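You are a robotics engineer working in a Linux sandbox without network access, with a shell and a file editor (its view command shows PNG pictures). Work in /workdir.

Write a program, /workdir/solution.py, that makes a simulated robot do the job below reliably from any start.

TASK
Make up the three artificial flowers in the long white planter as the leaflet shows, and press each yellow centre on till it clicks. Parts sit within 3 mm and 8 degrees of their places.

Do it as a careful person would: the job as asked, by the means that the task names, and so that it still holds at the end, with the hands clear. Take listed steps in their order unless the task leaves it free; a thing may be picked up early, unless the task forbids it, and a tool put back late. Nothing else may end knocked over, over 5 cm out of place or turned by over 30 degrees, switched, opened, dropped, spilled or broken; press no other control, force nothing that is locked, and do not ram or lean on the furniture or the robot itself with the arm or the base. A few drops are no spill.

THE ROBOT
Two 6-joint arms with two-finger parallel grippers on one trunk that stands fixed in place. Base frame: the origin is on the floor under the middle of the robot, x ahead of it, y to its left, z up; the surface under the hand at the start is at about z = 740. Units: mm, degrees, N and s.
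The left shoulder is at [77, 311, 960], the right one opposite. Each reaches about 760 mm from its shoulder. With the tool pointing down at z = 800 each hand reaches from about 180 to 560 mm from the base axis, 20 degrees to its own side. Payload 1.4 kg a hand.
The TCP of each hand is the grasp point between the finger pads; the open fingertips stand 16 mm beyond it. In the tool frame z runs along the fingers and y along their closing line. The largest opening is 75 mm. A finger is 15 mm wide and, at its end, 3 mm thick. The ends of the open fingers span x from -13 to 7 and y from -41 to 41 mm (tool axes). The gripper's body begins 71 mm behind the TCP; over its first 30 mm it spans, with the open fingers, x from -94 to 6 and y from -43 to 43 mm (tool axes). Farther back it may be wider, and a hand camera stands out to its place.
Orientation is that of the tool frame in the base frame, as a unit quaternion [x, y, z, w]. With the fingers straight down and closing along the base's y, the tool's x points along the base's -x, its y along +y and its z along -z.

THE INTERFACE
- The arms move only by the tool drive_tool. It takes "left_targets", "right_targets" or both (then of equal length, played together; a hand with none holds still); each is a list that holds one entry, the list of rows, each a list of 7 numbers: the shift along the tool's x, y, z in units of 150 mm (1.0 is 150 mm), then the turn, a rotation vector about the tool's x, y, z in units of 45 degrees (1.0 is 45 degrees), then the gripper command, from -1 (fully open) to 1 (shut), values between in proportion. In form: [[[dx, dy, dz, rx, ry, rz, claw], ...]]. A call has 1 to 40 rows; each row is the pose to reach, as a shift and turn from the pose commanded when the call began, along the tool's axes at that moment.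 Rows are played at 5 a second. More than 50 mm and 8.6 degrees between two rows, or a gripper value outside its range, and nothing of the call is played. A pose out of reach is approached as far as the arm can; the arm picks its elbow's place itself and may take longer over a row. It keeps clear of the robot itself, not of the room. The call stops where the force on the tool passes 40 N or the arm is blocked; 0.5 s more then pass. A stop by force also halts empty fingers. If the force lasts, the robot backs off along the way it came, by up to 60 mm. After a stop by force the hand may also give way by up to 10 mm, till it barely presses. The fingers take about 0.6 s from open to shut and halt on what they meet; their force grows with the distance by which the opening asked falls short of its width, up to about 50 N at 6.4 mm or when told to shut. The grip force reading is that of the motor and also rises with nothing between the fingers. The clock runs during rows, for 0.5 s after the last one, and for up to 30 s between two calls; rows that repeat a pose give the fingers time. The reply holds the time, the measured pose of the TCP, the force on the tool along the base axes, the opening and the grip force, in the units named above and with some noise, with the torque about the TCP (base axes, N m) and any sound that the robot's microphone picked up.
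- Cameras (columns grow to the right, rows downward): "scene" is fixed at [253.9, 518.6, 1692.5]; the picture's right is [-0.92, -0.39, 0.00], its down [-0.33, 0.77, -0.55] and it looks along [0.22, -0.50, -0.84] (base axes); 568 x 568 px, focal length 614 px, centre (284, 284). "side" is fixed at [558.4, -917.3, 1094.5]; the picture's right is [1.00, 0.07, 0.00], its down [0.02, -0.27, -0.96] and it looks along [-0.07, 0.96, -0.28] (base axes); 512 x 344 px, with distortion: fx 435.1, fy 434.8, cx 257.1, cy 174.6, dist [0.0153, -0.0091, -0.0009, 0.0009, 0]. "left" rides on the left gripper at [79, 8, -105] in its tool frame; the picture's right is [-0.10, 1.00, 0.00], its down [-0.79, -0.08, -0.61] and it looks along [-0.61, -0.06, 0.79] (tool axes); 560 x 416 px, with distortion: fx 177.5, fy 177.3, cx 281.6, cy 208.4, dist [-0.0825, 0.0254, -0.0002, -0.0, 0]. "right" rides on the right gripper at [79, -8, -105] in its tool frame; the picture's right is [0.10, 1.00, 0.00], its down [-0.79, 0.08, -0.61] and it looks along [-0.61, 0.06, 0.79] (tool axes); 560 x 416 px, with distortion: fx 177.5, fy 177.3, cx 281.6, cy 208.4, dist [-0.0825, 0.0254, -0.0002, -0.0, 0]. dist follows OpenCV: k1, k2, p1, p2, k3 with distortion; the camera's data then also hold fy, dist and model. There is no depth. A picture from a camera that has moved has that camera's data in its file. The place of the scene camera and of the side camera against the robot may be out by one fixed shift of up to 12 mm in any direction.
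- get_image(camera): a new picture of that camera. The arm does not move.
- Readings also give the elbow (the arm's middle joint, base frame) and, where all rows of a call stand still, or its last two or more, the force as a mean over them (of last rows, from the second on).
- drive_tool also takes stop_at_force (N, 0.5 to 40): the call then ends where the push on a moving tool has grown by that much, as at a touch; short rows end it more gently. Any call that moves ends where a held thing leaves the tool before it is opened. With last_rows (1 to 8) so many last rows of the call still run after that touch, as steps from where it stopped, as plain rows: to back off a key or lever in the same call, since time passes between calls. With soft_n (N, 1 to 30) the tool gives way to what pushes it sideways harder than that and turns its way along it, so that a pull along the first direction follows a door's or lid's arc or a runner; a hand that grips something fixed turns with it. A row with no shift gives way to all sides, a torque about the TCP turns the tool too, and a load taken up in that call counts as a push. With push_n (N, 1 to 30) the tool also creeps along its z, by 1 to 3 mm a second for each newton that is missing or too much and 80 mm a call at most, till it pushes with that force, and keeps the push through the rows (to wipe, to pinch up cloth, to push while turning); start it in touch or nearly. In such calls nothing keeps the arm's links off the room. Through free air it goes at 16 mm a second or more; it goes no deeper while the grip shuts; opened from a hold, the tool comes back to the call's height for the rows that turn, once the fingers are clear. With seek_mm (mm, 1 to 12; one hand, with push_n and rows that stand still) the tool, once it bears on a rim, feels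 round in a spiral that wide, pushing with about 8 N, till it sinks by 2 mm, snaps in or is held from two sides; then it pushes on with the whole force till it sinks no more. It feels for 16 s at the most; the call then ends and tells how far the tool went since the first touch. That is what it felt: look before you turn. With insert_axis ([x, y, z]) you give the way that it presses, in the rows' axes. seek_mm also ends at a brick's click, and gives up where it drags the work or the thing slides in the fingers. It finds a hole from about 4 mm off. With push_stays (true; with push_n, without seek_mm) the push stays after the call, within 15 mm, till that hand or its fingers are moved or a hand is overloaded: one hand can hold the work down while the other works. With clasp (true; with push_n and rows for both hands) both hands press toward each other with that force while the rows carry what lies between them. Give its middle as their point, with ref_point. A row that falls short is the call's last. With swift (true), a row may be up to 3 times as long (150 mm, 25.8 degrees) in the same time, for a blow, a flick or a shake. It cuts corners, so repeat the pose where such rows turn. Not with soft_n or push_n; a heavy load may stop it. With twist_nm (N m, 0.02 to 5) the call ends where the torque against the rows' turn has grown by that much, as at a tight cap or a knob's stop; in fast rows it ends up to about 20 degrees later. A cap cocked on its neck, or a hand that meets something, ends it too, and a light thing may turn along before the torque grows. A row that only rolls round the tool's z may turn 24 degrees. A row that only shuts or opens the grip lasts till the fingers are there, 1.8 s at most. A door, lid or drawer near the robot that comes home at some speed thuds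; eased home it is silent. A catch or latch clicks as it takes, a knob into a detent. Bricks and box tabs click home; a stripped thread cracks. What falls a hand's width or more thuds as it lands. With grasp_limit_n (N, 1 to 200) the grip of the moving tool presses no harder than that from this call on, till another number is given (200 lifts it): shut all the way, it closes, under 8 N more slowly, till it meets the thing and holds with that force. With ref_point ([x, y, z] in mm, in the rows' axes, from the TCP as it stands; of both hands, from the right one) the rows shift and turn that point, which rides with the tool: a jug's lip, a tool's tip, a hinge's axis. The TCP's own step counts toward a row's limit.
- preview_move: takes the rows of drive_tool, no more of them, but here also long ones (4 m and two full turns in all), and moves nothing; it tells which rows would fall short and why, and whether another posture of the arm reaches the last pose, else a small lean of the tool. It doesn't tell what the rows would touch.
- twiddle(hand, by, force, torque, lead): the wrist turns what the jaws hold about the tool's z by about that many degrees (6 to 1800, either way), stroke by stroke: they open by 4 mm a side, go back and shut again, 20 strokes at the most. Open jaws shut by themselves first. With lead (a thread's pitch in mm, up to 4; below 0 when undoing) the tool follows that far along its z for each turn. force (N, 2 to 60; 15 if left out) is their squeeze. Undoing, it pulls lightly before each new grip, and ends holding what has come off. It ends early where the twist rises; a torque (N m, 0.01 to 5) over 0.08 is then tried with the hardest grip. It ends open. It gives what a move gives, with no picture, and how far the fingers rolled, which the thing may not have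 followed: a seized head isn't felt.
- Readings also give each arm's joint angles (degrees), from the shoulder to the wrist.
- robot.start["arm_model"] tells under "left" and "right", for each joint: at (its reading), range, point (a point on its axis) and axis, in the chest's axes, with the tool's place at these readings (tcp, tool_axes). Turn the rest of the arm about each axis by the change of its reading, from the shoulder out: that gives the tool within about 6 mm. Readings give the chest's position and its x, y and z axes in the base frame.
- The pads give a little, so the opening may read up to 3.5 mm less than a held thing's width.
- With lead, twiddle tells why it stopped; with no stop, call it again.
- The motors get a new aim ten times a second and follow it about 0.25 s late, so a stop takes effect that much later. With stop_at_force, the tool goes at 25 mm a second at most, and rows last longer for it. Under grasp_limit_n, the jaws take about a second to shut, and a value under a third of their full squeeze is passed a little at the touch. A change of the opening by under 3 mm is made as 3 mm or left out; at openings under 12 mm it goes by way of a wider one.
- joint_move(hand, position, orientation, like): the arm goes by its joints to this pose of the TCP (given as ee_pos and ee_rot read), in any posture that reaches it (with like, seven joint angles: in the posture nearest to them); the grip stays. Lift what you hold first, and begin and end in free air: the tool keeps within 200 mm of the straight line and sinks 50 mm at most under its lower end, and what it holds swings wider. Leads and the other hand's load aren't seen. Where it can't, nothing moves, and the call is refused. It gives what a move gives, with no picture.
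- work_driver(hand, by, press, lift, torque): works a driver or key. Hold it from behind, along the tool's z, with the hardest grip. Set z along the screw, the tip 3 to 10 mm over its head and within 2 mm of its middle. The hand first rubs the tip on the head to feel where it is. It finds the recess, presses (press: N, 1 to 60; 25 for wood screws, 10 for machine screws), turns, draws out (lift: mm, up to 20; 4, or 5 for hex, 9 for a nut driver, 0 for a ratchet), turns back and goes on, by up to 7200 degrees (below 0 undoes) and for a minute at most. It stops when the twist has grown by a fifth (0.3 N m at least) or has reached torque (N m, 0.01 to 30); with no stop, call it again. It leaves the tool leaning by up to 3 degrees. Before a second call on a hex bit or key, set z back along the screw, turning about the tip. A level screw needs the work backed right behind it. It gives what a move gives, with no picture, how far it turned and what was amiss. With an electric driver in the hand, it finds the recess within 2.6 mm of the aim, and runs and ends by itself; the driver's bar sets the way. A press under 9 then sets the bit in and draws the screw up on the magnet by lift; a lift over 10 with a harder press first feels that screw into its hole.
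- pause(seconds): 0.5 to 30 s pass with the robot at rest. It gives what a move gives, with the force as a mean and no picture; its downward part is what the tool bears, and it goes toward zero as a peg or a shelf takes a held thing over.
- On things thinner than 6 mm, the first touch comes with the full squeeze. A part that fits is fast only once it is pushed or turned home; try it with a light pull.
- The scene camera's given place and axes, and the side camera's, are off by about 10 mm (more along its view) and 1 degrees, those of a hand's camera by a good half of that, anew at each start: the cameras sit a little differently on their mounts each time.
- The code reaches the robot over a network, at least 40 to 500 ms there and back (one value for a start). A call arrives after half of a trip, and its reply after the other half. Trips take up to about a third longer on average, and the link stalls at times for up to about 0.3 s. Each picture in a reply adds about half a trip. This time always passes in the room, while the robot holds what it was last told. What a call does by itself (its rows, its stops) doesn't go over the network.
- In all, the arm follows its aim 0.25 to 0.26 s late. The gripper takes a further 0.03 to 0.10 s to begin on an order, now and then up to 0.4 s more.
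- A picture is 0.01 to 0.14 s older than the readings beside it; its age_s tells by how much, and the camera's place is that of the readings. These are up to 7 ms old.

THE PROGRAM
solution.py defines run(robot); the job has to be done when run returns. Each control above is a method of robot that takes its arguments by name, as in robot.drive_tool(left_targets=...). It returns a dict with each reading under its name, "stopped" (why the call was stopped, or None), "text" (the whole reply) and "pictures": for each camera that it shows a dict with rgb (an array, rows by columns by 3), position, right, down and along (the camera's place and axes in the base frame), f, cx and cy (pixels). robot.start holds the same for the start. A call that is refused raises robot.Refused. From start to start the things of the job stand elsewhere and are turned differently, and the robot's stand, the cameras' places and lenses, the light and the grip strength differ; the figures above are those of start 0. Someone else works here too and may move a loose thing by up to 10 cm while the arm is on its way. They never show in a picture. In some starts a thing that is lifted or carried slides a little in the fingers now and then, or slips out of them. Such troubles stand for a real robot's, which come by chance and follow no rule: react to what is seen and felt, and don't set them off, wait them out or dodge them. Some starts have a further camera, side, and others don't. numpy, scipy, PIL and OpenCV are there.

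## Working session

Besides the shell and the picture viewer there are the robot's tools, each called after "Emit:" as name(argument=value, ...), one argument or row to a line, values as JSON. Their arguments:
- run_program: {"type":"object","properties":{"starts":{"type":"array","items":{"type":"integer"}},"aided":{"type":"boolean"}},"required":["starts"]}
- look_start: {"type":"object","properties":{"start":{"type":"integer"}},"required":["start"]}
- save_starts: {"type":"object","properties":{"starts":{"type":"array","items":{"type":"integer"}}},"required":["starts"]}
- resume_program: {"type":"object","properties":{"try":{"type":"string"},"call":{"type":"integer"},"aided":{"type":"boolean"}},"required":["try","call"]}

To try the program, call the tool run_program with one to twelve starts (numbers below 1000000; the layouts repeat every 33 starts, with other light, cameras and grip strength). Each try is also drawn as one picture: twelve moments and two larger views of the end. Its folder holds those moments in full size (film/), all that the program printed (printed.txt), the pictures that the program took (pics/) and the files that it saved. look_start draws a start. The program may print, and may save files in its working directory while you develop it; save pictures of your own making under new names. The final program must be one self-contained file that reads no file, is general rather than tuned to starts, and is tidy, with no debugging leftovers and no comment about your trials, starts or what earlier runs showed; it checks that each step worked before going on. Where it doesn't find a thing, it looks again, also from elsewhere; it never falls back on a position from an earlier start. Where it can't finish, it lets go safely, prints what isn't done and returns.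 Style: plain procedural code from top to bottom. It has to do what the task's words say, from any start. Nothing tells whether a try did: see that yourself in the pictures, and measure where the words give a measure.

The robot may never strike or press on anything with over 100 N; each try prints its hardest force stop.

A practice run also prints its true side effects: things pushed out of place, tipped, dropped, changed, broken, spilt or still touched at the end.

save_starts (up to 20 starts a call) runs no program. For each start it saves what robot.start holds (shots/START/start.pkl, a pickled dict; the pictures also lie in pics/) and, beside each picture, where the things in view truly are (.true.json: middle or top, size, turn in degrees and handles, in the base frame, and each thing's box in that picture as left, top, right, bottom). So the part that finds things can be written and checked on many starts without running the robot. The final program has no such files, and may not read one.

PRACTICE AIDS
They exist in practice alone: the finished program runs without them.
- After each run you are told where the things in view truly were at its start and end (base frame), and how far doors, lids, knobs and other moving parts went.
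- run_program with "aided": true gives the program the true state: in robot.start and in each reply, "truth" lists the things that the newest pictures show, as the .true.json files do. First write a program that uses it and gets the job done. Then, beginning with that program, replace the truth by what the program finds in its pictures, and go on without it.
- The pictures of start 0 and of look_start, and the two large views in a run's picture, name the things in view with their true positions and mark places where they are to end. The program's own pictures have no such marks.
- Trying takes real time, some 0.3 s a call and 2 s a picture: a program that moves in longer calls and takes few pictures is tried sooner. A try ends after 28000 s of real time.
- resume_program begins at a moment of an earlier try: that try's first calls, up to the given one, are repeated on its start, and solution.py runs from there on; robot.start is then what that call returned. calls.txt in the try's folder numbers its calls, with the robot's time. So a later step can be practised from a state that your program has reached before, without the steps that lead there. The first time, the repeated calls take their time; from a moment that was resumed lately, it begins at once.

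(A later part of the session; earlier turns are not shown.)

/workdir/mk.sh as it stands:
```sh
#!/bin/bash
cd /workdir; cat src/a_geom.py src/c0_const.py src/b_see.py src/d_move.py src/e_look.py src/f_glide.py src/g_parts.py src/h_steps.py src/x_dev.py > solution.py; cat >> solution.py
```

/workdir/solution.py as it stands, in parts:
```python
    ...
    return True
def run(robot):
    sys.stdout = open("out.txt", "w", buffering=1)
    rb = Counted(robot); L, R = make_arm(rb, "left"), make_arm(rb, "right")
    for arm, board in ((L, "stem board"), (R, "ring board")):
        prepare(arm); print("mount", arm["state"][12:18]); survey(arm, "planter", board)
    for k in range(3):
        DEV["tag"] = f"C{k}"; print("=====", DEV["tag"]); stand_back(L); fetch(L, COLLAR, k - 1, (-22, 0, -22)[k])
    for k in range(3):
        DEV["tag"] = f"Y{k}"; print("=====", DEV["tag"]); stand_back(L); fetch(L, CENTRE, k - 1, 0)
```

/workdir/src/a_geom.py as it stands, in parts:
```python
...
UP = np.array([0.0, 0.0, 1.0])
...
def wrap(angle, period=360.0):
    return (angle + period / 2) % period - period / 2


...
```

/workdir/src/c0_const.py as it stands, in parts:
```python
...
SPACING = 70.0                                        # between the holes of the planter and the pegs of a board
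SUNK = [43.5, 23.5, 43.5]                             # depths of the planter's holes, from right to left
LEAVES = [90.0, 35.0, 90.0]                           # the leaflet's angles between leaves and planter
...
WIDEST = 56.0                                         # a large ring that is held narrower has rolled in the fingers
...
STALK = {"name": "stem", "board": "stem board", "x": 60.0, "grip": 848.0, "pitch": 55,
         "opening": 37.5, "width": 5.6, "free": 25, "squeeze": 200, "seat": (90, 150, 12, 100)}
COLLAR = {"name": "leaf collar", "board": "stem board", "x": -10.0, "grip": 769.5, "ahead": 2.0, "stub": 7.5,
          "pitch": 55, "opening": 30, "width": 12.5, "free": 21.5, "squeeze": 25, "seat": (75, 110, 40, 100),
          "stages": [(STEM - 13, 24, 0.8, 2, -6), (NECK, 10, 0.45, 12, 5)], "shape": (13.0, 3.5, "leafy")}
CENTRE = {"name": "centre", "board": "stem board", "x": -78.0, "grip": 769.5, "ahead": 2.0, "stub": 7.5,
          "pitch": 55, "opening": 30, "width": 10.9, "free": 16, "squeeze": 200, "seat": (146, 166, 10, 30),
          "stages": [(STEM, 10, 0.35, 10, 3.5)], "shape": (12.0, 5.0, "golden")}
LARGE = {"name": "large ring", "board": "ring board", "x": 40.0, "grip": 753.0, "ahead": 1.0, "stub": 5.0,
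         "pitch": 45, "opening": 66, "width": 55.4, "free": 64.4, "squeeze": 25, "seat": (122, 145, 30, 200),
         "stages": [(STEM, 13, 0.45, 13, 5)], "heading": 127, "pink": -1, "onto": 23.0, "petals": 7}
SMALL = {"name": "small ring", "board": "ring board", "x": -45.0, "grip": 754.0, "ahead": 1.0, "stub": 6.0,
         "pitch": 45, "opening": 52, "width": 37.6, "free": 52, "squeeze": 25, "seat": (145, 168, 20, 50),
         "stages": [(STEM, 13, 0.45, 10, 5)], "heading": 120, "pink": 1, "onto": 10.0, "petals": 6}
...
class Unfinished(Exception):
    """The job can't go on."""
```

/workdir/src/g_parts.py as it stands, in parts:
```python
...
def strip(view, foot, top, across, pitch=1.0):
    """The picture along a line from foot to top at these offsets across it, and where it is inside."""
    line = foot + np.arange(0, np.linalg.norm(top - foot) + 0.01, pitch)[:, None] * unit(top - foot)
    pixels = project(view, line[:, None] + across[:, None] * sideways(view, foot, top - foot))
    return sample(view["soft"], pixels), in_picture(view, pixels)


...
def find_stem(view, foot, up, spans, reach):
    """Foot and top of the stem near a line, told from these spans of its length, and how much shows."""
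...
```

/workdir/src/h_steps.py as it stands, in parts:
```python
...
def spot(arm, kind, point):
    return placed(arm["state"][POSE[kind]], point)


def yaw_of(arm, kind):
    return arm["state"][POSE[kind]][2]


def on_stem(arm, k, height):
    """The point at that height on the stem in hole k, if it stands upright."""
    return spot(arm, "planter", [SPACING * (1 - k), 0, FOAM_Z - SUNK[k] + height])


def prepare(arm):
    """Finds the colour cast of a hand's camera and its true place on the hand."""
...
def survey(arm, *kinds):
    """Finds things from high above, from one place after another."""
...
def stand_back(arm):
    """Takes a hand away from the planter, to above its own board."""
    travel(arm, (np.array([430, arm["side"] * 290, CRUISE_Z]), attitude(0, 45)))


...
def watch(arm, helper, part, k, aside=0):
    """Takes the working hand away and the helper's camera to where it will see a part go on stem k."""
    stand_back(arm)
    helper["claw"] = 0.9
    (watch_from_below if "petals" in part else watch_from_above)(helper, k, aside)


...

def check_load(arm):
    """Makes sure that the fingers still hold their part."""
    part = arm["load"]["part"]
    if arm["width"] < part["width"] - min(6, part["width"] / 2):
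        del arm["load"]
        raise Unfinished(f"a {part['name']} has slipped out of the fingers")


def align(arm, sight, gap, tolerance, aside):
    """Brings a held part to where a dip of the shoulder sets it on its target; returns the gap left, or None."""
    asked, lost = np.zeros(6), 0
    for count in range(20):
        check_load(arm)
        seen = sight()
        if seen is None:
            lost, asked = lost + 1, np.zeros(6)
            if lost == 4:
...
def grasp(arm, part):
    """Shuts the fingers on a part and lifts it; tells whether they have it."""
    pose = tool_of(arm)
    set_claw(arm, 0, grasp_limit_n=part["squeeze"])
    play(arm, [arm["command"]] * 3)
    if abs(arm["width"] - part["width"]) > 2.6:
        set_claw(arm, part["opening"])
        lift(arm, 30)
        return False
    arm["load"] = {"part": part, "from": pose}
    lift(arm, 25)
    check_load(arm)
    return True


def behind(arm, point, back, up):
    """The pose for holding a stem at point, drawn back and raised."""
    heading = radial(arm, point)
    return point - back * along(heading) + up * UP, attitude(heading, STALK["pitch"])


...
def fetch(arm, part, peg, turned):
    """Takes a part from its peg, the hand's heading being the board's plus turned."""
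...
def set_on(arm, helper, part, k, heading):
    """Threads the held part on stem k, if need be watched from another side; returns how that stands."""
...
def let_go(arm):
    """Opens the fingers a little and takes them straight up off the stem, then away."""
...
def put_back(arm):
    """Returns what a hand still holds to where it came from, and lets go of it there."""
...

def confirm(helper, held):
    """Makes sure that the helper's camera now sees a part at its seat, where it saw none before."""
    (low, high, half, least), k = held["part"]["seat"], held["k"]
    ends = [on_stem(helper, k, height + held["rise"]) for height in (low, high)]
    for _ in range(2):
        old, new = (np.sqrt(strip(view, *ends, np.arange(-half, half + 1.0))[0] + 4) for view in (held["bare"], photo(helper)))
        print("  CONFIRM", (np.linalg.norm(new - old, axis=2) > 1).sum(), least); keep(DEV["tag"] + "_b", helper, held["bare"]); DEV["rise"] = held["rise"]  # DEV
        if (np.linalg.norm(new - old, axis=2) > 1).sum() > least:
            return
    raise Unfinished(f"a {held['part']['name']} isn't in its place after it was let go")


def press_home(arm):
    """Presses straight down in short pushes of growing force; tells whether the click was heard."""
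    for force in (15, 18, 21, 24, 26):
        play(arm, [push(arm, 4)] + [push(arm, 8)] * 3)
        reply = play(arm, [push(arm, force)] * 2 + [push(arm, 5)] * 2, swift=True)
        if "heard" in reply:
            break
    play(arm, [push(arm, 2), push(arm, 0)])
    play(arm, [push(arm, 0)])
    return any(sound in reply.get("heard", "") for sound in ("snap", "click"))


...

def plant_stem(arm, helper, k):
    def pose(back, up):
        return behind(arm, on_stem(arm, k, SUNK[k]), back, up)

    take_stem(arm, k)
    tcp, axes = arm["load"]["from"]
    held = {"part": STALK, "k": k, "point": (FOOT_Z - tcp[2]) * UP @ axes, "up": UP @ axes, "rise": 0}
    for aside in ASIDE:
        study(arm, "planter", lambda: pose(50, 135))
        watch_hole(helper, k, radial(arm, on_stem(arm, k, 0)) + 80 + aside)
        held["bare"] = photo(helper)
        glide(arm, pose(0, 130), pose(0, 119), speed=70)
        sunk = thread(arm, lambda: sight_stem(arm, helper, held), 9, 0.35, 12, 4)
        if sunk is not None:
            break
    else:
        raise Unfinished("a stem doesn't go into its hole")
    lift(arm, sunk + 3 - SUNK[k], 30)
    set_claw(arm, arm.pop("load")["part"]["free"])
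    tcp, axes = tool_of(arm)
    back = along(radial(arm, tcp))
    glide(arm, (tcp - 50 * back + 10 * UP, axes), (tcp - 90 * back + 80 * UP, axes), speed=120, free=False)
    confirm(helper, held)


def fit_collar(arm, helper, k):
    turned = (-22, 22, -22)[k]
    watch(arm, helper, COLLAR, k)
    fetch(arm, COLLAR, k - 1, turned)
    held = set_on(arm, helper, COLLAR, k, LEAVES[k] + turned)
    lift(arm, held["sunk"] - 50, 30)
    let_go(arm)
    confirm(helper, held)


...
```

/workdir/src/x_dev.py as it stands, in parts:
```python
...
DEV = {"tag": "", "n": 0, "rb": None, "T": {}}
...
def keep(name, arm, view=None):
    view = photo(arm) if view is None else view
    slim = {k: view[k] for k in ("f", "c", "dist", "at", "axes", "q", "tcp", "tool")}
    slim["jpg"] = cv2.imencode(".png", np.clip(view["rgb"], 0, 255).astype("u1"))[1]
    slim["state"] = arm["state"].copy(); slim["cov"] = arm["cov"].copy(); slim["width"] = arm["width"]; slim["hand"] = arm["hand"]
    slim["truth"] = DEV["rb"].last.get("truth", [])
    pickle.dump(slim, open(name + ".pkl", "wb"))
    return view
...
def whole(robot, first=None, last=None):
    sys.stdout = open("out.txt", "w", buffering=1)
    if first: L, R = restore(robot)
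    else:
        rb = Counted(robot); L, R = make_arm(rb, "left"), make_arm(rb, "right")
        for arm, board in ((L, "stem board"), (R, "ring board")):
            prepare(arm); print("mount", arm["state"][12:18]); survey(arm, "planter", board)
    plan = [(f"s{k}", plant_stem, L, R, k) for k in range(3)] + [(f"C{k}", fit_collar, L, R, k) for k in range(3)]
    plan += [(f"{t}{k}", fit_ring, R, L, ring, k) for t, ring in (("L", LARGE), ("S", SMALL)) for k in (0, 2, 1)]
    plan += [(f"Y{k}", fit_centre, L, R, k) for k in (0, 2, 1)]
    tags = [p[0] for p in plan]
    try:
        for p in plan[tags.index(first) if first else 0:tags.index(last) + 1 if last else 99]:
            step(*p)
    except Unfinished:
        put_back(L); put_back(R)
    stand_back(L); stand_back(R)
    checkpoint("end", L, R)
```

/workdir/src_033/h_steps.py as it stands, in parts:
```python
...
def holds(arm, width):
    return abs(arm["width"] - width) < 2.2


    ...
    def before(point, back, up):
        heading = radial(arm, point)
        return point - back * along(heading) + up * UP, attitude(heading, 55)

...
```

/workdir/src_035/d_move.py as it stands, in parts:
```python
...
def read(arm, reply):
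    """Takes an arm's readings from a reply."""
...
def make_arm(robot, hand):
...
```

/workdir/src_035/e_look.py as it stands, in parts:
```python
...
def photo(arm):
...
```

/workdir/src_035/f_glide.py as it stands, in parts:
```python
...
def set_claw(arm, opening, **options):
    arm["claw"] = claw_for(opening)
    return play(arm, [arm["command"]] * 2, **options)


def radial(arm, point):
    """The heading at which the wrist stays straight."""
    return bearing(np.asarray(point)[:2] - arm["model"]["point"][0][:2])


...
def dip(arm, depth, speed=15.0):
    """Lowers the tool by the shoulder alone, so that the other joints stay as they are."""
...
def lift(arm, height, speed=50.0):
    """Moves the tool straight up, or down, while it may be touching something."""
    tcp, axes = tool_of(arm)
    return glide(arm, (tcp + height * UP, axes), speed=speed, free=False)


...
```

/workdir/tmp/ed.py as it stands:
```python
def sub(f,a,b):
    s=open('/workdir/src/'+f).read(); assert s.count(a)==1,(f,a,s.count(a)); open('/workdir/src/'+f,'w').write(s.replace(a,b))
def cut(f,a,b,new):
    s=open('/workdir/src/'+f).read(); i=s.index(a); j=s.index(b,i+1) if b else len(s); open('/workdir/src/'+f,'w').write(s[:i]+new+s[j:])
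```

```bash
cd /workdir/tmp; cat > e5.py <<'E'
from ed import *
cut('h_steps.py','def check_load','def align','''def holds(arm, part):
    return abs(arm["width"] - part["width"]) < min(6, part["width"] / 2)


def check_load(arm):
    """Makes sure that the fingers still hold their part."""
    if not holds(arm, arm["load"]["part"]):
        raise Unfinished(f"a {arm.pop('load')['part']['name']} has slipped out of the fingers")


''')
cut('h_steps.py','''        set_claw(arm, part["opening"])
        lift(arm, 30)''','def behind','''        set_claw(arm, part["opening"])
    lift(arm, 25)
    if holds(arm, part):
        arm["load"] = {"part": part, "from": pose}
    return "load" in arm


''')
cut('h_steps.py','def confirm','def press_home','''def confirm(helper, held):
    """Makes sure that the helper's camera sees the stem stand, and a part at its seat where it saw none before."""
    (low, high, half, least), k = held["part"]["seat"], held["k"]
    foot, across = on_stem(helper, k, held["rise"]), np.arange(-half, half + 1.0)
    for _ in range(2):
        views = held["bare"], photo(helper)
        old, new = (np.sqrt(strip(view, foot + low * UP, foot + high * UP, across)[0] + 4) for view in views)
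        stands = find_stem(views[1], foot, UP, [(int(SUNK[k]) + 6, 70), (102, 121)], 14)[1] > 0.35
        print("  CONFIRM", (np.linalg.norm(new - old, axis=2) > 1).sum(), least, stands); keep(DEV["tag"] + "_b", helper, held["bare"]); DEV["rise"] = held["rise"]  # DEV
        if stands and (np.linalg.norm(new - old, axis=2) > 1).sum() > least:
            return
    raise Unfinished(f"a {held['part']['name']} isn't in its place after it was let go")


''')
sub('h_steps.py','def plant_stem(arm, helper, k):','def plant_stem(arm, helper, part, k):')
sub('h_steps.py','held = {"part": STALK, "k": k,','held = {"part": part, "k": k,')
cut('h_steps.py','def fit_collar',None,'''def fit_collar(arm, helper, part, k):
    turned = (-22, 22, -22)[k]
    watch(arm, helper, part, k)
    fetch(arm, part, k - 1, turned)
    held = set_on(arm, helper, part, k, LEAVES[k] + turned)
    lift(arm, held["sunk"] - 50, 30)
    let_go(arm)
    confirm(helper, held)


def fit_ring(arm, helper, part, k):
    watch(arm, helper, part, k)
    peg, period = part["pink"] * (-1, 1, 0)[k], 360 / part["petals"]
    best = radial(arm, spot(arm, "ring board", [part["x"], SPACING * peg, 0])) - yaw_of(arm, "ring board")
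    fetch(arm, part, peg, best + wrap(90 + part["heading"] - best, period))
    rolled = 3.0 * max(WIDEST - arm["width"], 0) if part is LARGE else 0
    held = set_on(arm, helper, part, k, part["heading"] - rolled)
    if part["onto"] - held["sunk"] > 3:
        dip(arm, part["onto"] - held["sunk"])
    let_go(arm)
    confirm(helper, held)


def fit_centre(arm, helper, part, k):
    watch(arm, helper, part, k)
    fetch(arm, part, k - 1, 0)
    held = set_on(arm, helper, part, k, radial(arm, on_stem(arm, k, 0)) - yaw_of(arm, "planter"))
    clicked = press_home(arm)
    let_go(arm)
    if not clicked:
        raise Unfinished("a centre doesn't click")
    confirm(helper, held)
''')
open('/workdir/src/i_run.py','w').write('''

def run(robot):
    left, right = make_arm(robot, "left"), make_arm(robot, "right")
    steps = [(plant_stem, left, right, STALK, k) for k in (0, 1, 2)]
    steps += [(fit_collar, left, right, COLLAR, k) for k in (0, 1, 2)]
    steps += [(fit_ring, right, left, ring, k) for ring in (LARGE, SMALL) for k in (0, 2, 1)]
    steps += [(fit_centre, left, right, CENTRE, k) for k in (0, 2, 1)]
    try:
        for arm, board in ((left, "stem board"), (right, "ring board")):
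            prepare(arm)
            survey(arm, "planter", board)
        while steps:
            step, arm, helper, part, k = steps[0]
            step(arm, helper, part, k)
            steps.pop(0)
        print("The three flowers are made up, and each centre has clicked.")
    except (Unfinished, robot.Refused) as reason:
        print(f"Stopped: {reason}.")
        print("Not done:", ", ".join(f"{('right', 'middle', 'left')[k]} {part['name']}" for *_, part, k in steps))
    for arm in (left, right):
        try:
            put_back(arm)
            stand_back(arm)
        except robot.Refused as reason:
            print(f"The {arm['hand']} hand can't be taken clear: {reason}.")
''')
sub('x_dev.py','plant_stem, L, R, k)','plant_stem, L, R, STALK, k)')
sub('x_dev.py','fit_collar, L, R, k)','fit_collar, L, R, COLLAR, k)')
sub('x_dev.py','fit_centre, L, R, k)','fit_centre, L, R, CENTRE, k)')
E
python e5.py; cd ..; cat > fin.sh <<'E'
#!/bin/bash
# the final build
cd /workdir; cat src/a0_head.py src/a_geom.py src/c0_const.py src/b_see.py src/d_move.py src/e_look.py src/f_glide.py src/g_parts.py src/h_steps.py src/i_run.py | grep -v '# DEV$' | cat -s | python -c "
import sys,re
s=sys.stdin.read()
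s=re.sub(r'\n+(?=(def |class |# -{10}))','\n\n\n',s)
s=re.sub(r'(# -{10}.*)\n+',r'\1\n\n',s)
open('solution.py','w').write(s)"
python -m py_compile solution.py
E
chmod +x fin.sh; cat > src/a0_head.py <<'E'
"""Makes up the three artificial flowers: stems, leaf collars, large rings, small rings, centres.

One hand carries a part while the other hand's camera watches from the side. The two views tell how far
the part is from its place; small joint moves take that out, and a dip of the shoulder sets it on.
Lengths are in mm and angles in degrees. Flower k is 0 at the robot's right, 1 in the middle, 2 at its left.
"""
E
./fin.sh; wc solution.py; python -m pyflakes solution.py 2>&1 | head; ./mk.sh <<'E'
def run(robot): whole(robot)
E
python -m py_compile solution.py
```

```text
 1280  8096 60087 solution.py
python3.13: No module named pyflakes
```

Emit:
run_program(
  starts=[134,136,137,141,143,144,146,147,150,153],
  aided=true,
)

```text
start 134: the program ran to its end; ended at 883 s after 729 calls; force stops 0; side effects: none; picture: runs/036_start134/film.png
truly, at the start (base frame, mm): flower planter middle [533.0, -47.0, 770.0], turned -100.0 degrees; flower stem middle [608.0, 382.0, 819.0], turned 113.0 degrees; leaf collar middle [543.0, 354.0, 772.0], turned 23.0 degrees; large petal ring middle [549.0, -321.0, 756.0], turned 96.0 degrees; small petal ring middle [472.0, -400.0, 757.0], turned 96.0 degrees; flower stem middle [635.0, 317.0, 819.0], turned 113.0 degrees; leaf collar middle [570.0, 290.0, 772.0], turned 23.0 degrees; large petal ring middle [556.0, -391.0, 756.0], turned 96.0 degrees; small petal ring middle [458.0, -261.0, 757.0], turned 96.0 degrees; flower stem middle [662.0, 252.0, 819.0], turned 113.0 degrees; leaf collar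 middle [597.0, 225.0, 772.0], turned 23.0 degrees; large petal ring middle [542.0, -251.0, 756.0], turned 96.0 degrees; small petal ring middle [465.0, -330.0, 757.0], turned 96.0 degrees; flower centre middle [480.0, 328.0, 770.0], turned 113.0 degrees; flower centre middle [508.0, 263.0, 770.0], turned 113.0 degrees; flower centre middle [535.0, 199.0, 770.0], turned 113.0 degrees
truly, at the end (base frame, mm): flower planter middle [534.0, -48.0, 770.0], turned -100.0 degrees; flower stem middle [546.0, 21.0, 829.0], turned 72.0 degrees; leaf collar middle [546.0, 21.0, 839.0], turned -7.0 degrees; large petal ring middle [546.0, 22.0, 887.0], turned 104.0 degrees; small petal ring middle [522.0, -117.0, 897.0], turned 137.0 degrees; flower stem middle [534.0, -48.0, 849.0], turned 73.0 degrees; leaf collar middle [535.0, -48.0, 859.0], turned -65.0 degrees; large petal ring middle [533.0, -47.0, 907.0], turned 156.0 degrees; small petal ring middle [534.0, -47.0, 917.0], turned 79.0 degrees; flower stem middle [522.0, -117.0, 829.0], turned 80.0 degrees; leaf collar middle [522.0, -117.0, 839.0], turned -9.0 degrees; large petal ring middle [521.0, -116.0, 887.0], turned 106.0 degrees; small petal ring middle [546.0, 21.0, 897.0], turned 136.0 degrees; flower centre middle [546.0, 21.0, 906.0], turned 59.0 degrees; flower centre middle [534.0, -48.0, 926.0], turned 54.0 degrees; flower centre middle [522.0, -117.0, 906.0], turned 47.0 degrees

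start 136: the program ran to its end; ended at 808 s after 573 calls; force stops 0; side effects: none; picture: runs/036_start136/film.png
truly, at the start (base frame, mm): flower planter middle [531.0, -31.0, 770.0], turned -93.0 degrees; flower stem middle [611.0, 378.0, 819.0], turned 94.0 degrees; leaf collar middle [541.0, 373.0, 772.0], turned 4.0 degrees; large petal ring middle [585.0, -309.0, 756.0], turned 90.0 degrees; small petal ring middle [500.0, -380.0, 757.0], turned 90.0 degrees; flower stem middle [616.0, 308.0, 819.0], turned 94.0 degrees; leaf collar middle [546.0, 303.0, 772.0], turned 4.0 degrees; large petal ring middle [585.0, -379.0, 756.0], turned 90.0 degrees; small petal ring middle [500.0, -240.0, 757.0], turned 90.0 degrees; flower stem middle [621.0, 238.0, 819.0], turned 94.0 degrees; leaf collar middle [551.0, 233.0, 772.0], turned 4.0 degrees; large petal ring middle [585.0, -239.0, 756.0], turned 90.0 degrees; small petal ring middle [500.0, -310.0, 757.0], turned 90.0 degrees; flower centre middle [473.0, 368.0, 770.0], turned 94.0 degrees; flower centre middle [478.0, 299.0, 770.0], turned 94.0 degrees; flower centre middle [483.0, 229.0, 770.0], turned 94.0 degrees
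truly, at the end (base frame, mm): flower planter middle [531.0, -32.0, 770.0], turned -93.0 degrees; flower stem middle [535.0, 39.0, 829.0], turned 54.0 degrees; leaf collar middle [536.0, 39.0, 839.0], turned -2.0 degrees; large petal ring middle [536.0, 40.0, 887.0], turned 108.0 degrees; small petal ring middle [528.0, -102.0, 897.0], turned 146.0 degrees; flower stem middle [531.0, -31.0, 849.0], turned 57.0 degrees; leaf collar middle [531.0, -31.0, 859.0], turned -60.0 degrees; large petal ring middle [531.0, -31.0, 907.0], turned 112.0 degrees; small petal ring middle [524.0, -236.0, 759.0], turned 65.0 degrees; flower stem middle [528.0, -102.0, 829.0], turned 58.0 degrees; leaf collar middle [528.0, -102.0, 839.0], turned -1.0 degrees; large petal ring middle [527.0, -101.0, 887.0], turned 113.0 degrees; small petal ring middle [535.0, 38.0, 897.0], turned 146.0 degrees; flower centre middle [473.0, 368.0, 770.0], turned 94.0 degrees; flower centre middle [478.0, 299.0, 770.0], turned 94.0 degrees; stem board middle [556.0, 304.0, 755.0], turned -86.0 degrees

start 137: the program ran to its end; ended at 1011 s after 713 calls; force stops 0; side effects: none; picture: runs/036_start137/film.png
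truly, at the start (base frame, mm): flower planter middle [537.0, -59.0, 770.0], turned -81.0 degrees; flower stem middle [624.0, 357.0, 819.0], turned 97.0 degrees; leaf collar middle [555.0, 347.0, 772.0], turned 7.0 degrees; large petal ring middle [585.0, -309.0, 756.0], turned 90.0 degrees; small petal ring middle [500.0, -380.0, 757.0], turned 90.0 degrees; flower stem middle [633.0, 287.0, 819.0], turned 97.0 degrees; leaf collar middle [564.0, 278.0, 772.0], turned 7.0 degrees; large petal ring middle [585.0, -379.0, 756.0], turned 90.0 degrees; small petal ring middle [500.0, -240.0, 757.0], turned 90.0 degrees; flower stem middle [642.0, 218.0, 819.0], turned 97.0 degrees; leaf collar middle [573.0, 209.0, 772.0], turned 7.0 degrees; large petal ring middle [585.0, -239.0, 756.0], turned 90.0 degrees; small petal ring middle [500.0, -310.0, 757.0], turned 90.0 degrees; flower centre middle [487.0, 339.0, 770.0], turned 97.0 degrees; flower centre middle [496.0, 269.0, 770.0], turned 97.0 degrees; flower centre middle [505.0, 200.0, 770.0], turned 97.0 degrees
truly, at the end (base frame, mm): flower planter middle [537.0, -59.0, 770.0], turned -81.0 degrees; flower stem middle [526.0, 10.0, 829.0], turned 58.0 degrees; leaf collar middle [526.0, 10.0, 839.0], turned 9.0 degrees; large petal ring middle [525.0, 10.0, 887.0], turned 124.0 degrees; small petal ring middle [547.0, -128.0, 897.0], turned 161.0 degrees; flower stem middle [537.0, -59.0, 849.0], turned 64.0 degrees; leaf collar middle [537.0, -58.0, 859.0], turned -46.0 degrees; large petal ring middle [536.0, -58.0, 907.0], turned 125.0 degrees; small petal ring middle [537.0, -59.0, 917.0], turned 101.0 degrees; flower stem middle [548.0, -128.0, 829.0], turned 69.0 degrees; leaf collar middle [548.0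, -127.0, 839.0], turned 10.0 degrees; large petal ring middle [547.0, -127.0, 887.0], turned 126.0 degrees; small petal ring middle [525.0, 10.0, 897.0], turned 158.0 degrees; flower centre middle [526.0, 10.0, 906.0], turned 58.0 degrees; flower centre middle [537.0, -59.0, 926.0], turned 55.0 degrees; flower centre middle [548.0, -128.0, 906.0], turned 50.0 degrees

start 141: the program ran to its end; ended at 926 s after 667 calls; force stops 0; side effects: none; picture: runs/036_start141/film.png
truly, at the start (base frame, mm): flower planter middle [520.0, -57.0, 770.0], turned -92.0 degrees; flower stem middle [623.0, 348.0, 819.0], turned 79.0 degrees; leaf collar middle [555.0, 361.0, 772.0], turned -11.0 degrees; large petal ring middle [576.0, -317.0, 756.0], turned 92.0 degrees; small petal ring middle [494.0, -391.0, 757.0], turned 92.0 degrees; flower stem middle [610.0, 279.0, 819.0], turned 79.0 degrees; leaf collar middle [541.0, 292.0, 772.0], turned -11.0 degrees; large petal ring middle [579.0, -387.0, 756.0], turned 92.0 degrees; small petal ring middle [488.0, -252.0, 757.0], turned 92.0 degrees; flower stem middle [597.0, 210.0, 819.0], turned 79.0 degrees; leaf collar middle [528.0, 223.0, 772.0], turned -11.0 degrees; large petal ring middle [573.0, -247.0, 756.0], turned 92.0 degrees; small petal ring middle [491.0, -322.0, 757.0], turned 92.0 degrees; flower centre middle [488.0, 374.0, 770.0], turned 79.0 degrees; flower centre middle [475.0, 305.0, 770.0], turned 79.0 degrees; flower centre middle [462.0, 236.0, 770.0], turned 79.0 degrees
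truly, at the end (base frame, mm): flower planter middle [520.0, -57.0, 770.0], turned -92.0 degrees; flower stem middle [522.0, 13.0, 829.0], turned 45.0 degrees; leaf collar middle [522.0, 13.0, 839.0], turned -2.0 degrees; large petal ring middle [522.0, 13.0, 887.0], turned 113.0 degrees; small petal ring middle [517.0, -128.0, 897.0], turned 148.0 degrees; flower stem middle [519.0, -57.0, 849.0], turned 44.0 degrees; leaf collar middle [519.0, -57.0, 859.0], turned -56.0 degrees; large petal ring middle [519.0, -56.0, 907.0], turned 114.0 degrees; small petal ring middle [519.0, -57.0, 917.0], turned 85.0 degrees; flower stem middle [517.0, -128.0, 829.0], turned 46.0 degrees; leaf collar middle [517.0, -127.0, 839.0], turned -3.0 degrees; large petal ring middle [516.0, -127.0, 887.0], turned 114.0 degrees; small petal ring middle [522.0, 13.0, 897.0], turned 147.0 degrees; flower centre middle [522.0, 13.0, 906.0], turned 59.0 degrees; flower centre middle [519.0, -57.0, 926.0], turned 54.0 degrees; flower centre middle [517.0, -128.0, 906.0], turned 50.0 degrees

start 143: the program ran to its end; ended at 1123 s after 680 calls; force stops 0; side effects: none; picture: runs/036_start143/film.png
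truly, at the start (base frame, mm): flower planter middle [554.0, -65.0, 770.0], turned -83.0 degrees; flower stem middle [616.0, 400.0, 819.0], turned 93.0 degrees; leaf collar middle [546.0, 396.0, 772.0], turned 3.0 degrees; large petal ring middle [581.0, -315.0, 756.0], turned 92.0 degrees; small petal ring middle [498.0, -388.0, 757.0], turned 92.0 degrees; flower stem middle [620.0, 330.0, 819.0], turned 93.0 degrees; leaf collar middle [550.0, 326.0, 772.0], turned 3.0 degrees; large petal ring middle [583.0, -385.0, 756.0], turned 92.0 degrees; small petal ring middle [494.0, -248.0, 757.0], turned 92.0 degrees; flower stem middle [624.0, 260.0, 819.0], turned 93.0 degrees; leaf collar middle [554.0, 256.0, 772.0], turned 3.0 degrees; large petal ring middle [579.0, -245.0, 756.0], turned 92.0 degrees; small petal ring middle [496.0, -318.0, 757.0], turned 92.0 degrees; flower centre middle [478.0, 392.0, 770.0], turned 93.0 degrees; flower centre middle [482.0, 322.0, 770.0], turned 93.0 degrees; flower centre middle [486.0, 252.0, 770.0], turned 93.0 degrees
truly, at the end (base frame, mm): flower planter middle [554.0, -65.0, 770.0], turned -83.0 degrees; flower stem middle [546.0, 4.0, 829.0], turned 51.0 degrees; leaf collar middle [545.0, 4.0, 839.0], turned 8.0 degrees; large petal ring middle [545.0, 5.0, 887.0], turned 122.0 degrees; small petal ring middle [563.0, -135.0, 897.0], turned 157.0 degrees; flower stem middle [554.0, -65.0, 849.0], turned 55.0 degrees; leaf collar middle [555.0, -65.0, 859.0], turned -47.0 degrees; large petal ring middle [553.0, -64.0, 907.0], turned 123.0 degrees; small petal ring middle [554.0, -65.0, 917.0], turned 97.0 degrees; flower stem middle [563.0, -134.0, 829.0], turned 60.0 degrees; leaf collar middle [563.0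, -134.0, 839.0], turned 6.0 degrees; large petal ring middle [563.0, -134.0, 887.0], turned 123.0 degrees; small petal ring middle [545.0, 4.0, 897.0], turned 155.0 degrees; flower centre middle [546.0, 4.0, 906.0], turned 58.0 degrees; flower centre middle [554.0, -65.0, 926.0], turned 55.0 degrees; flower centre middle [563.0, -134.0, 906.0], turned 50.0 degrees

start 144: the program ran to its end; ended at 1159 s after 702 calls; force stops 0; side effects: none; picture: runs/036_start144/film.png
truly, at the start (base frame, mm): flower planter middle [536.0, -59.0, 770.0], turned -84.0 degrees; flower stem middle [622.0, 322.0, 819.0], turned 68.0 degrees; leaf collar middle [557.0, 349.0, 772.0], turned -22.0 degrees; large petal ring middle [585.0, -309.0, 756.0], turned 90.0 degrees; small petal ring middle [500.0, -380.0, 757.0], turned 90.0 degrees; flower stem middle [595.0, 258.0, 819.0], turned 68.0 degrees; leaf collar middle [531.0, 284.0, 772.0], turned -22.0 degrees; large petal ring middle [585.0, -379.0, 756.0], turned 90.0 degrees; small petal ring middle [500.0, -240.0, 757.0], turned 90.0 degrees; flower stem middle [569.0, 193.0, 819.0], turned 68.0 degrees; leaf collar middle [504.0, 219.0, 772.0], turned -22.0 degrees; large petal ring middle [585.0, -239.0, 756.0], turned 90.0 degrees; small petal ring middle [500.0, -310.0, 757.0], turned 90.0 degrees; flower centre middle [494.0, 375.0, 770.0], turned 68.0 degrees; flower centre middle [468.0, 310.0, 770.0], turned 68.0 degrees; flower centre middle [441.0, 245.0, 770.0], turned 68.0 degrees
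truly, at the end (base frame, mm): flower planter middle [536.0, -60.0, 770.0], turned -84.0 degrees; flower stem middle [529.0, 10.0, 829.0], turned 36.0 degrees; leaf collar middle [529.0, 10.0, 839.0], turned 6.0 degrees; large petal ring middle [528.0, 10.0, 887.0], turned 122.0 degrees; small petal ring middle [543.0, -130.0, 897.0], turned 157.0 degrees; flower stem middle [536.0, -59.0, 849.0], turned 36.0 degrees; leaf collar middle [536.0, -60.0, 859.0], turned -49.0 degrees; large petal ring middle [535.0, -59.0, 907.0], turned 121.0 degrees; small petal ring middle [535.0, -59.0, 917.0], turned 92.0 degrees; flower stem middle [543.0, -129.0, 829.0], turned 37.0 degrees; leaf collar middle [543.0, -130.0, 839.0], turned 6.0 degrees; large petal ring middle [542.0, -129.0, 887.0], turned 122.0 degrees; small petal ring middle [529.0, 9.0, 897.0], turned 155.0 degrees; flower centre middle [529.0, 10.0, 906.0], turned 59.0 degrees; flower centre middle [536.0, -59.0, 926.0], turned 54.0 degrees; flower centre middle [543.0, -129.0, 906.0], turned 50.0 degrees

start 146: the program ran to its end; ended at 915 s after 652 calls; force stops 0; side effects: none; picture: runs/036_start146/film.png
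truly, at the start (base frame, mm): flower planter middle [544.0, -54.0, 770.0], turned -91.0 degrees; flower stem middle [661.0, 371.0, 819.0], turned 80.0 degrees; leaf collar middle [592.0, 383.0, 772.0], turned -10.0 degrees; large petal ring middle [557.0, -324.0, 756.0], turned 111.0 degrees; small petal ring middle [503.0, -421.0, 757.0], turned 111.0 degrees; flower stem middle [649.0, 302.0, 819.0], turned 80.0 degrees; leaf collar middle [580.0, 314.0, 772.0], turned -10.0 degrees; large petal ring middle [582.0, -389.0, 756.0], turned 111.0 degrees; small petal ring middle [453.0, -290.0, 757.0], turned 111.0 degrees; flower stem middle [636.0, 233.0, 819.0], turned 80.0 degrees; leaf collar middle [567.0, 245.0, 772.0], turned -10.0 degrees; large petal ring middle [532.0, -259.0, 756.0], turned 111.0 degrees; small petal ring middle [478.0, -355.0, 757.0], turned 111.0 degrees; flower centre middle [525.0, 395.0, 770.0], turned 80.0 degrees; flower centre middle [513.0, 326.0, 770.0], turned 80.0 degrees; flower centre middle [501.0, 258.0, 770.0], turned 80.0 degrees
truly, at the end (base frame, mm): flower planter middle [544.0, -54.0, 770.0], turned -91.0 degrees; flower stem middle [545.0, 15.0, 829.0], turned 42.0 degrees; leaf collar middle [544.0, 15.0, 839.0], turned -1.0 degrees; large petal ring middle [543.0, 15.0, 887.0], turned 166.0 degrees; small petal ring middle [542.0, -124.0, 897.0], turned 148.0 degrees; flower stem middle [544.0, -57.0, 850.0], turned 39.0 degrees; leaf collar middle [544.0, -57.0, 859.0], turned -55.0 degrees; large petal ring middle [543.0, -59.0, 907.0], turned 155.0 degrees; small petal ring middle [545.0, -60.0, 917.0], turned 132.0 degrees; flower stem middle [543.0, -124.0, 829.0], turned 44.0 degrees; leaf collar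 middle [543.0, -124.0, 839.0], turned 1.0 degrees; large petal ring middle [542.0, -124.0, 887.0], turned 168.0 degrees; small petal ring middle [545.0, 16.0, 897.0], turned 146.0 degrees; flower centre middle [544.0, 15.0, 906.0], turned 58.0 degrees; flower centre middle [545.0, -60.0, 926.0], turned 50.0 degrees; flower centre middle [543.0, -124.0, 906.0], turned 48.0 degrees

start 147: the program ran to its end; ended at 993 s after 694 calls; force stops 0; side effects: none; picture: runs/036_start147/film.png
truly, at the start (base frame, mm): flower planter middle [535.0, -44.0, 770.0], turned -93.0 degrees; flower stem middle [610.0, 391.0, 819.0], turned 106.0 degrees; leaf collar middle [543.0, 372.0, 772.0], turned 16.0 degrees; large petal ring middle [582.0, -322.0, 756.0], turned 88.0 degrees; small petal ring middle [495.0, -391.0, 757.0], turned 88.0 degrees; flower stem middle [629.0, 324.0, 819.0], turned 106.0 degrees; leaf collar middle [562.0, 304.0, 772.0], turned 16.0 degrees; large petal ring middle [580.0, -392.0, 756.0], turned 88.0 degrees; small petal ring middle [499.0, -251.0, 757.0], turned 88.0 degrees; flower stem middle [648.0, 257.0, 819.0], turned 106.0 degrees; leaf collar middle [581.0, 237.0, 772.0], turned 16.0 degrees; large petal ring middle [584.0, -252.0, 756.0], turned 88.0 degrees; small petal ring middle [497.0, -321.0, 757.0], turned 88.0 degrees; flower centre middle [477.0, 353.0, 770.0], turned 106.0 degrees; flower centre middle [496.0, 286.0, 770.0], turned 106.0 degrees; flower centre middle [516.0, 219.0, 770.0], turned 106.0 degrees
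truly, at the end (base frame, mm): flower planter middle [535.0, -44.0, 770.0], turned -93.0 degrees; flower stem middle [538.0, 26.0, 829.0], turned 71.0 degrees; leaf collar middle [538.0, 27.0, 839.0], turned -2.0 degrees; large petal ring middle [537.0, 27.0, 887.0], turned 113.0 degrees; small petal ring middle [531.0, -114.0, 897.0], turned 147.0 degrees; flower stem middle [535.0, -45.0, 849.0], turned 70.0 degrees; leaf collar middle [534.0, -45.0, 859.0], turned -57.0 degrees; large petal ring middle [534.0, -44.0, 907.0], turned 113.0 degrees; small petal ring middle [534.0, -45.0, 917.0], turned 87.0 degrees; flower stem middle [531.0, -114.0, 829.0], turned 71.0 degrees; leaf collar middle [531.0, -113.0, 839.0], turned -1.0 degrees; large petal ring middle [530.0, -113.0, 887.0], turned 113.0 degrees; small petal ring middle [538.0, 26.0, 897.0], turned 145.0 degrees; flower centre middle [538.0, 26.0, 906.0], turned 61.0 degrees; flower centre middle [534.0, -45.0, 926.0], turned 57.0 degrees; flower centre middle [531.0, -114.0, 906.0], turned 51.0 degrees

start 150: the program ran to its end; ended at 1077 s after 680 calls; force stops 0; side effects: none; picture: runs/036_start150/film.png
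truly, at the start (base frame, mm): flower planter middle [540.0, -60.0, 770.0], turned -81.0 degrees; flower stem middle [628.0, 358.0, 819.0], turned 102.0 degrees; leaf collar middle [559.0, 344.0, 772.0], turned 12.0 degrees; large petal ring middle [581.0, -313.0, 756.0], turned 89.0 degrees; small petal ring middle [494.0, -382.0, 757.0], turned 89.0 degrees; flower stem middle [642.0, 290.0, 819.0], turned 102.0 degrees; leaf collar middle [573.0, 275.0, 772.0], turned 12.0 degrees; large petal ring middle [579.0, -383.0, 756.0], turned 89.0 degrees; small petal ring middle [497.0, -242.0, 757.0], turned 89.0 degrees; flower stem middle [656.0, 221.0, 819.0], turned 102.0 degrees; leaf collar middle [587.0, 207.0, 772.0], turned 12.0 degrees; large petal ring middle [582.0, -243.0, 756.0], turned 89.0 degrees; small petal ring middle [496.0, -312.0, 757.0], turned 89.0 degrees; flower centre middle [492.0, 330.0, 770.0], turned 102.0 degrees; flower centre middle [507.0, 262.0, 770.0], turned 102.0 degrees; flower centre middle [521.0, 193.0, 770.0], turned 102.0 degrees
truly, at the end (base frame, mm): flower planter middle [555.0, -147.0, 770.0], turned -88.0 degrees; flower stem middle [552.0, -76.0, 829.0], turned 58.0 degrees; leaf collar middle [552.0, -76.0, 839.0], turned 2.0 degrees; large petal ring middle [551.0, -76.0, 887.0], turned 117.0 degrees; small petal ring middle [557.0, -217.0, 897.0], turned 144.0 degrees; flower stem middle [556.0, -149.0, 850.0], turned 61.0 degrees; leaf collar middle [556.0, -149.0, 859.0], turned -54.0 degrees; large petal ring middle [556.0, -151.0, 907.0], turned 117.0 degrees; small petal ring middle [556.0, -152.0, 917.0], turned 93.0 degrees; flower stem middle [557.0, -217.0, 829.0], turned 63.0 degrees; leaf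 collar middle [557.0, -217.0, 839.0], turned 2.0 degrees; large petal ring middle [557.0, -216.0, 887.0], turned 114.0 degrees; small petal ring middle [552.0, -76.0, 897.0], turned 149.0 degrees; flower centre middle [369.0, 166.0, 768.0], turned 75.0 degrees; flower centre middle [349.0, 93.0, 768.0], turned 103.0 degrees; flower centre middle [557.0, -217.0, 906.0], turned 43.0 degrees

start 153: the program ran to its end; ended at 226 s after 199 calls; force stops 0; side effects: none; picture: runs/036_start153/film.png
truly, at the start (base frame, mm): flower planter middle [523.0, -65.0, 770.0], turned -88.0 degrees; flower stem middle [614.0, 359.0, 819.0], turned 95.0 degrees; leaf collar middle [545.0, 352.0, 772.0], turned 5.0 degrees; large petal ring middle [585.0, -309.0, 756.0], turned 90.0 degrees; small petal ring middle [500.0, -380.0, 757.0], turned 90.0 degrees; flower stem middle [620.0, 289.0, 819.0], turned 95.0 degrees; leaf collar middle [551.0, 283.0, 772.0], turned 5.0 degrees; large petal ring middle [585.0, -379.0, 756.0], turned 90.0 degrees; small petal ring middle [500.0, -240.0, 757.0], turned 90.0 degrees; flower stem middle [626.0, 219.0, 819.0], turned 95.0 degrees; leaf collar middle [557.0, 213.0, 772.0], turned 5.0 degrees; large petal ring middle [585.0, -239.0, 756.0], turned 90.0 degrees; small petal ring middle [500.0, -310.0, 757.0], turned 90.0 degrees; flower centre middle [477.0, 347.0, 770.0], turned 95.0 degrees; flower centre middle [483.0, 277.0, 770.0], turned 95.0 degrees; flower centre middle [489.0, 207.0, 770.0], turned 95.0 degrees
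truly, at the end (base frame, mm): flower planter middle [523.0, -65.0, 770.0], turned -88.0 degrees; flower stem middle [625.0, 354.0, 837.0], turned 95.0 degrees; leaf collar middle [544.0, 352.0, 772.0], turned 5.0 degrees; large petal ring middle [585.0, -309.0, 756.0], turned 90.0 degrees; small petal ring middle [500.0, -380.0, 757.0], turned 90.0 degrees; flower stem middle [523.0, -65.0, 849.0], turned 60.0 degrees; leaf collar middle [550.0, 282.0, 772.0], turned 5.0 degrees; large petal ring middle [585.0, -379.0, 756.0], turned 90.0 degrees; small petal ring middle [500.0, -240.0, 757.0], turned 90.0 degrees; flower stem middle [526.0, -135.0, 829.0], turned 60.0 degrees; leaf collar middle [557.0, 213.0, 772.0], turned 5.0 degrees; large petal ring middle [585.0, -239.0, 756.0], turned 90.0 degrees; small petal ring middle [500.0, -310.0, 757.0], turned 90.0 degrees; flower centre middle [477.0, 347.0, 770.0], turned 95.0 degrees; flower centre middle [483.0, 277.0, 770.0], turned 95.0 degrees; flower centre middle [489.0, 207.0, 770.0], turned 95.0 degrees
```

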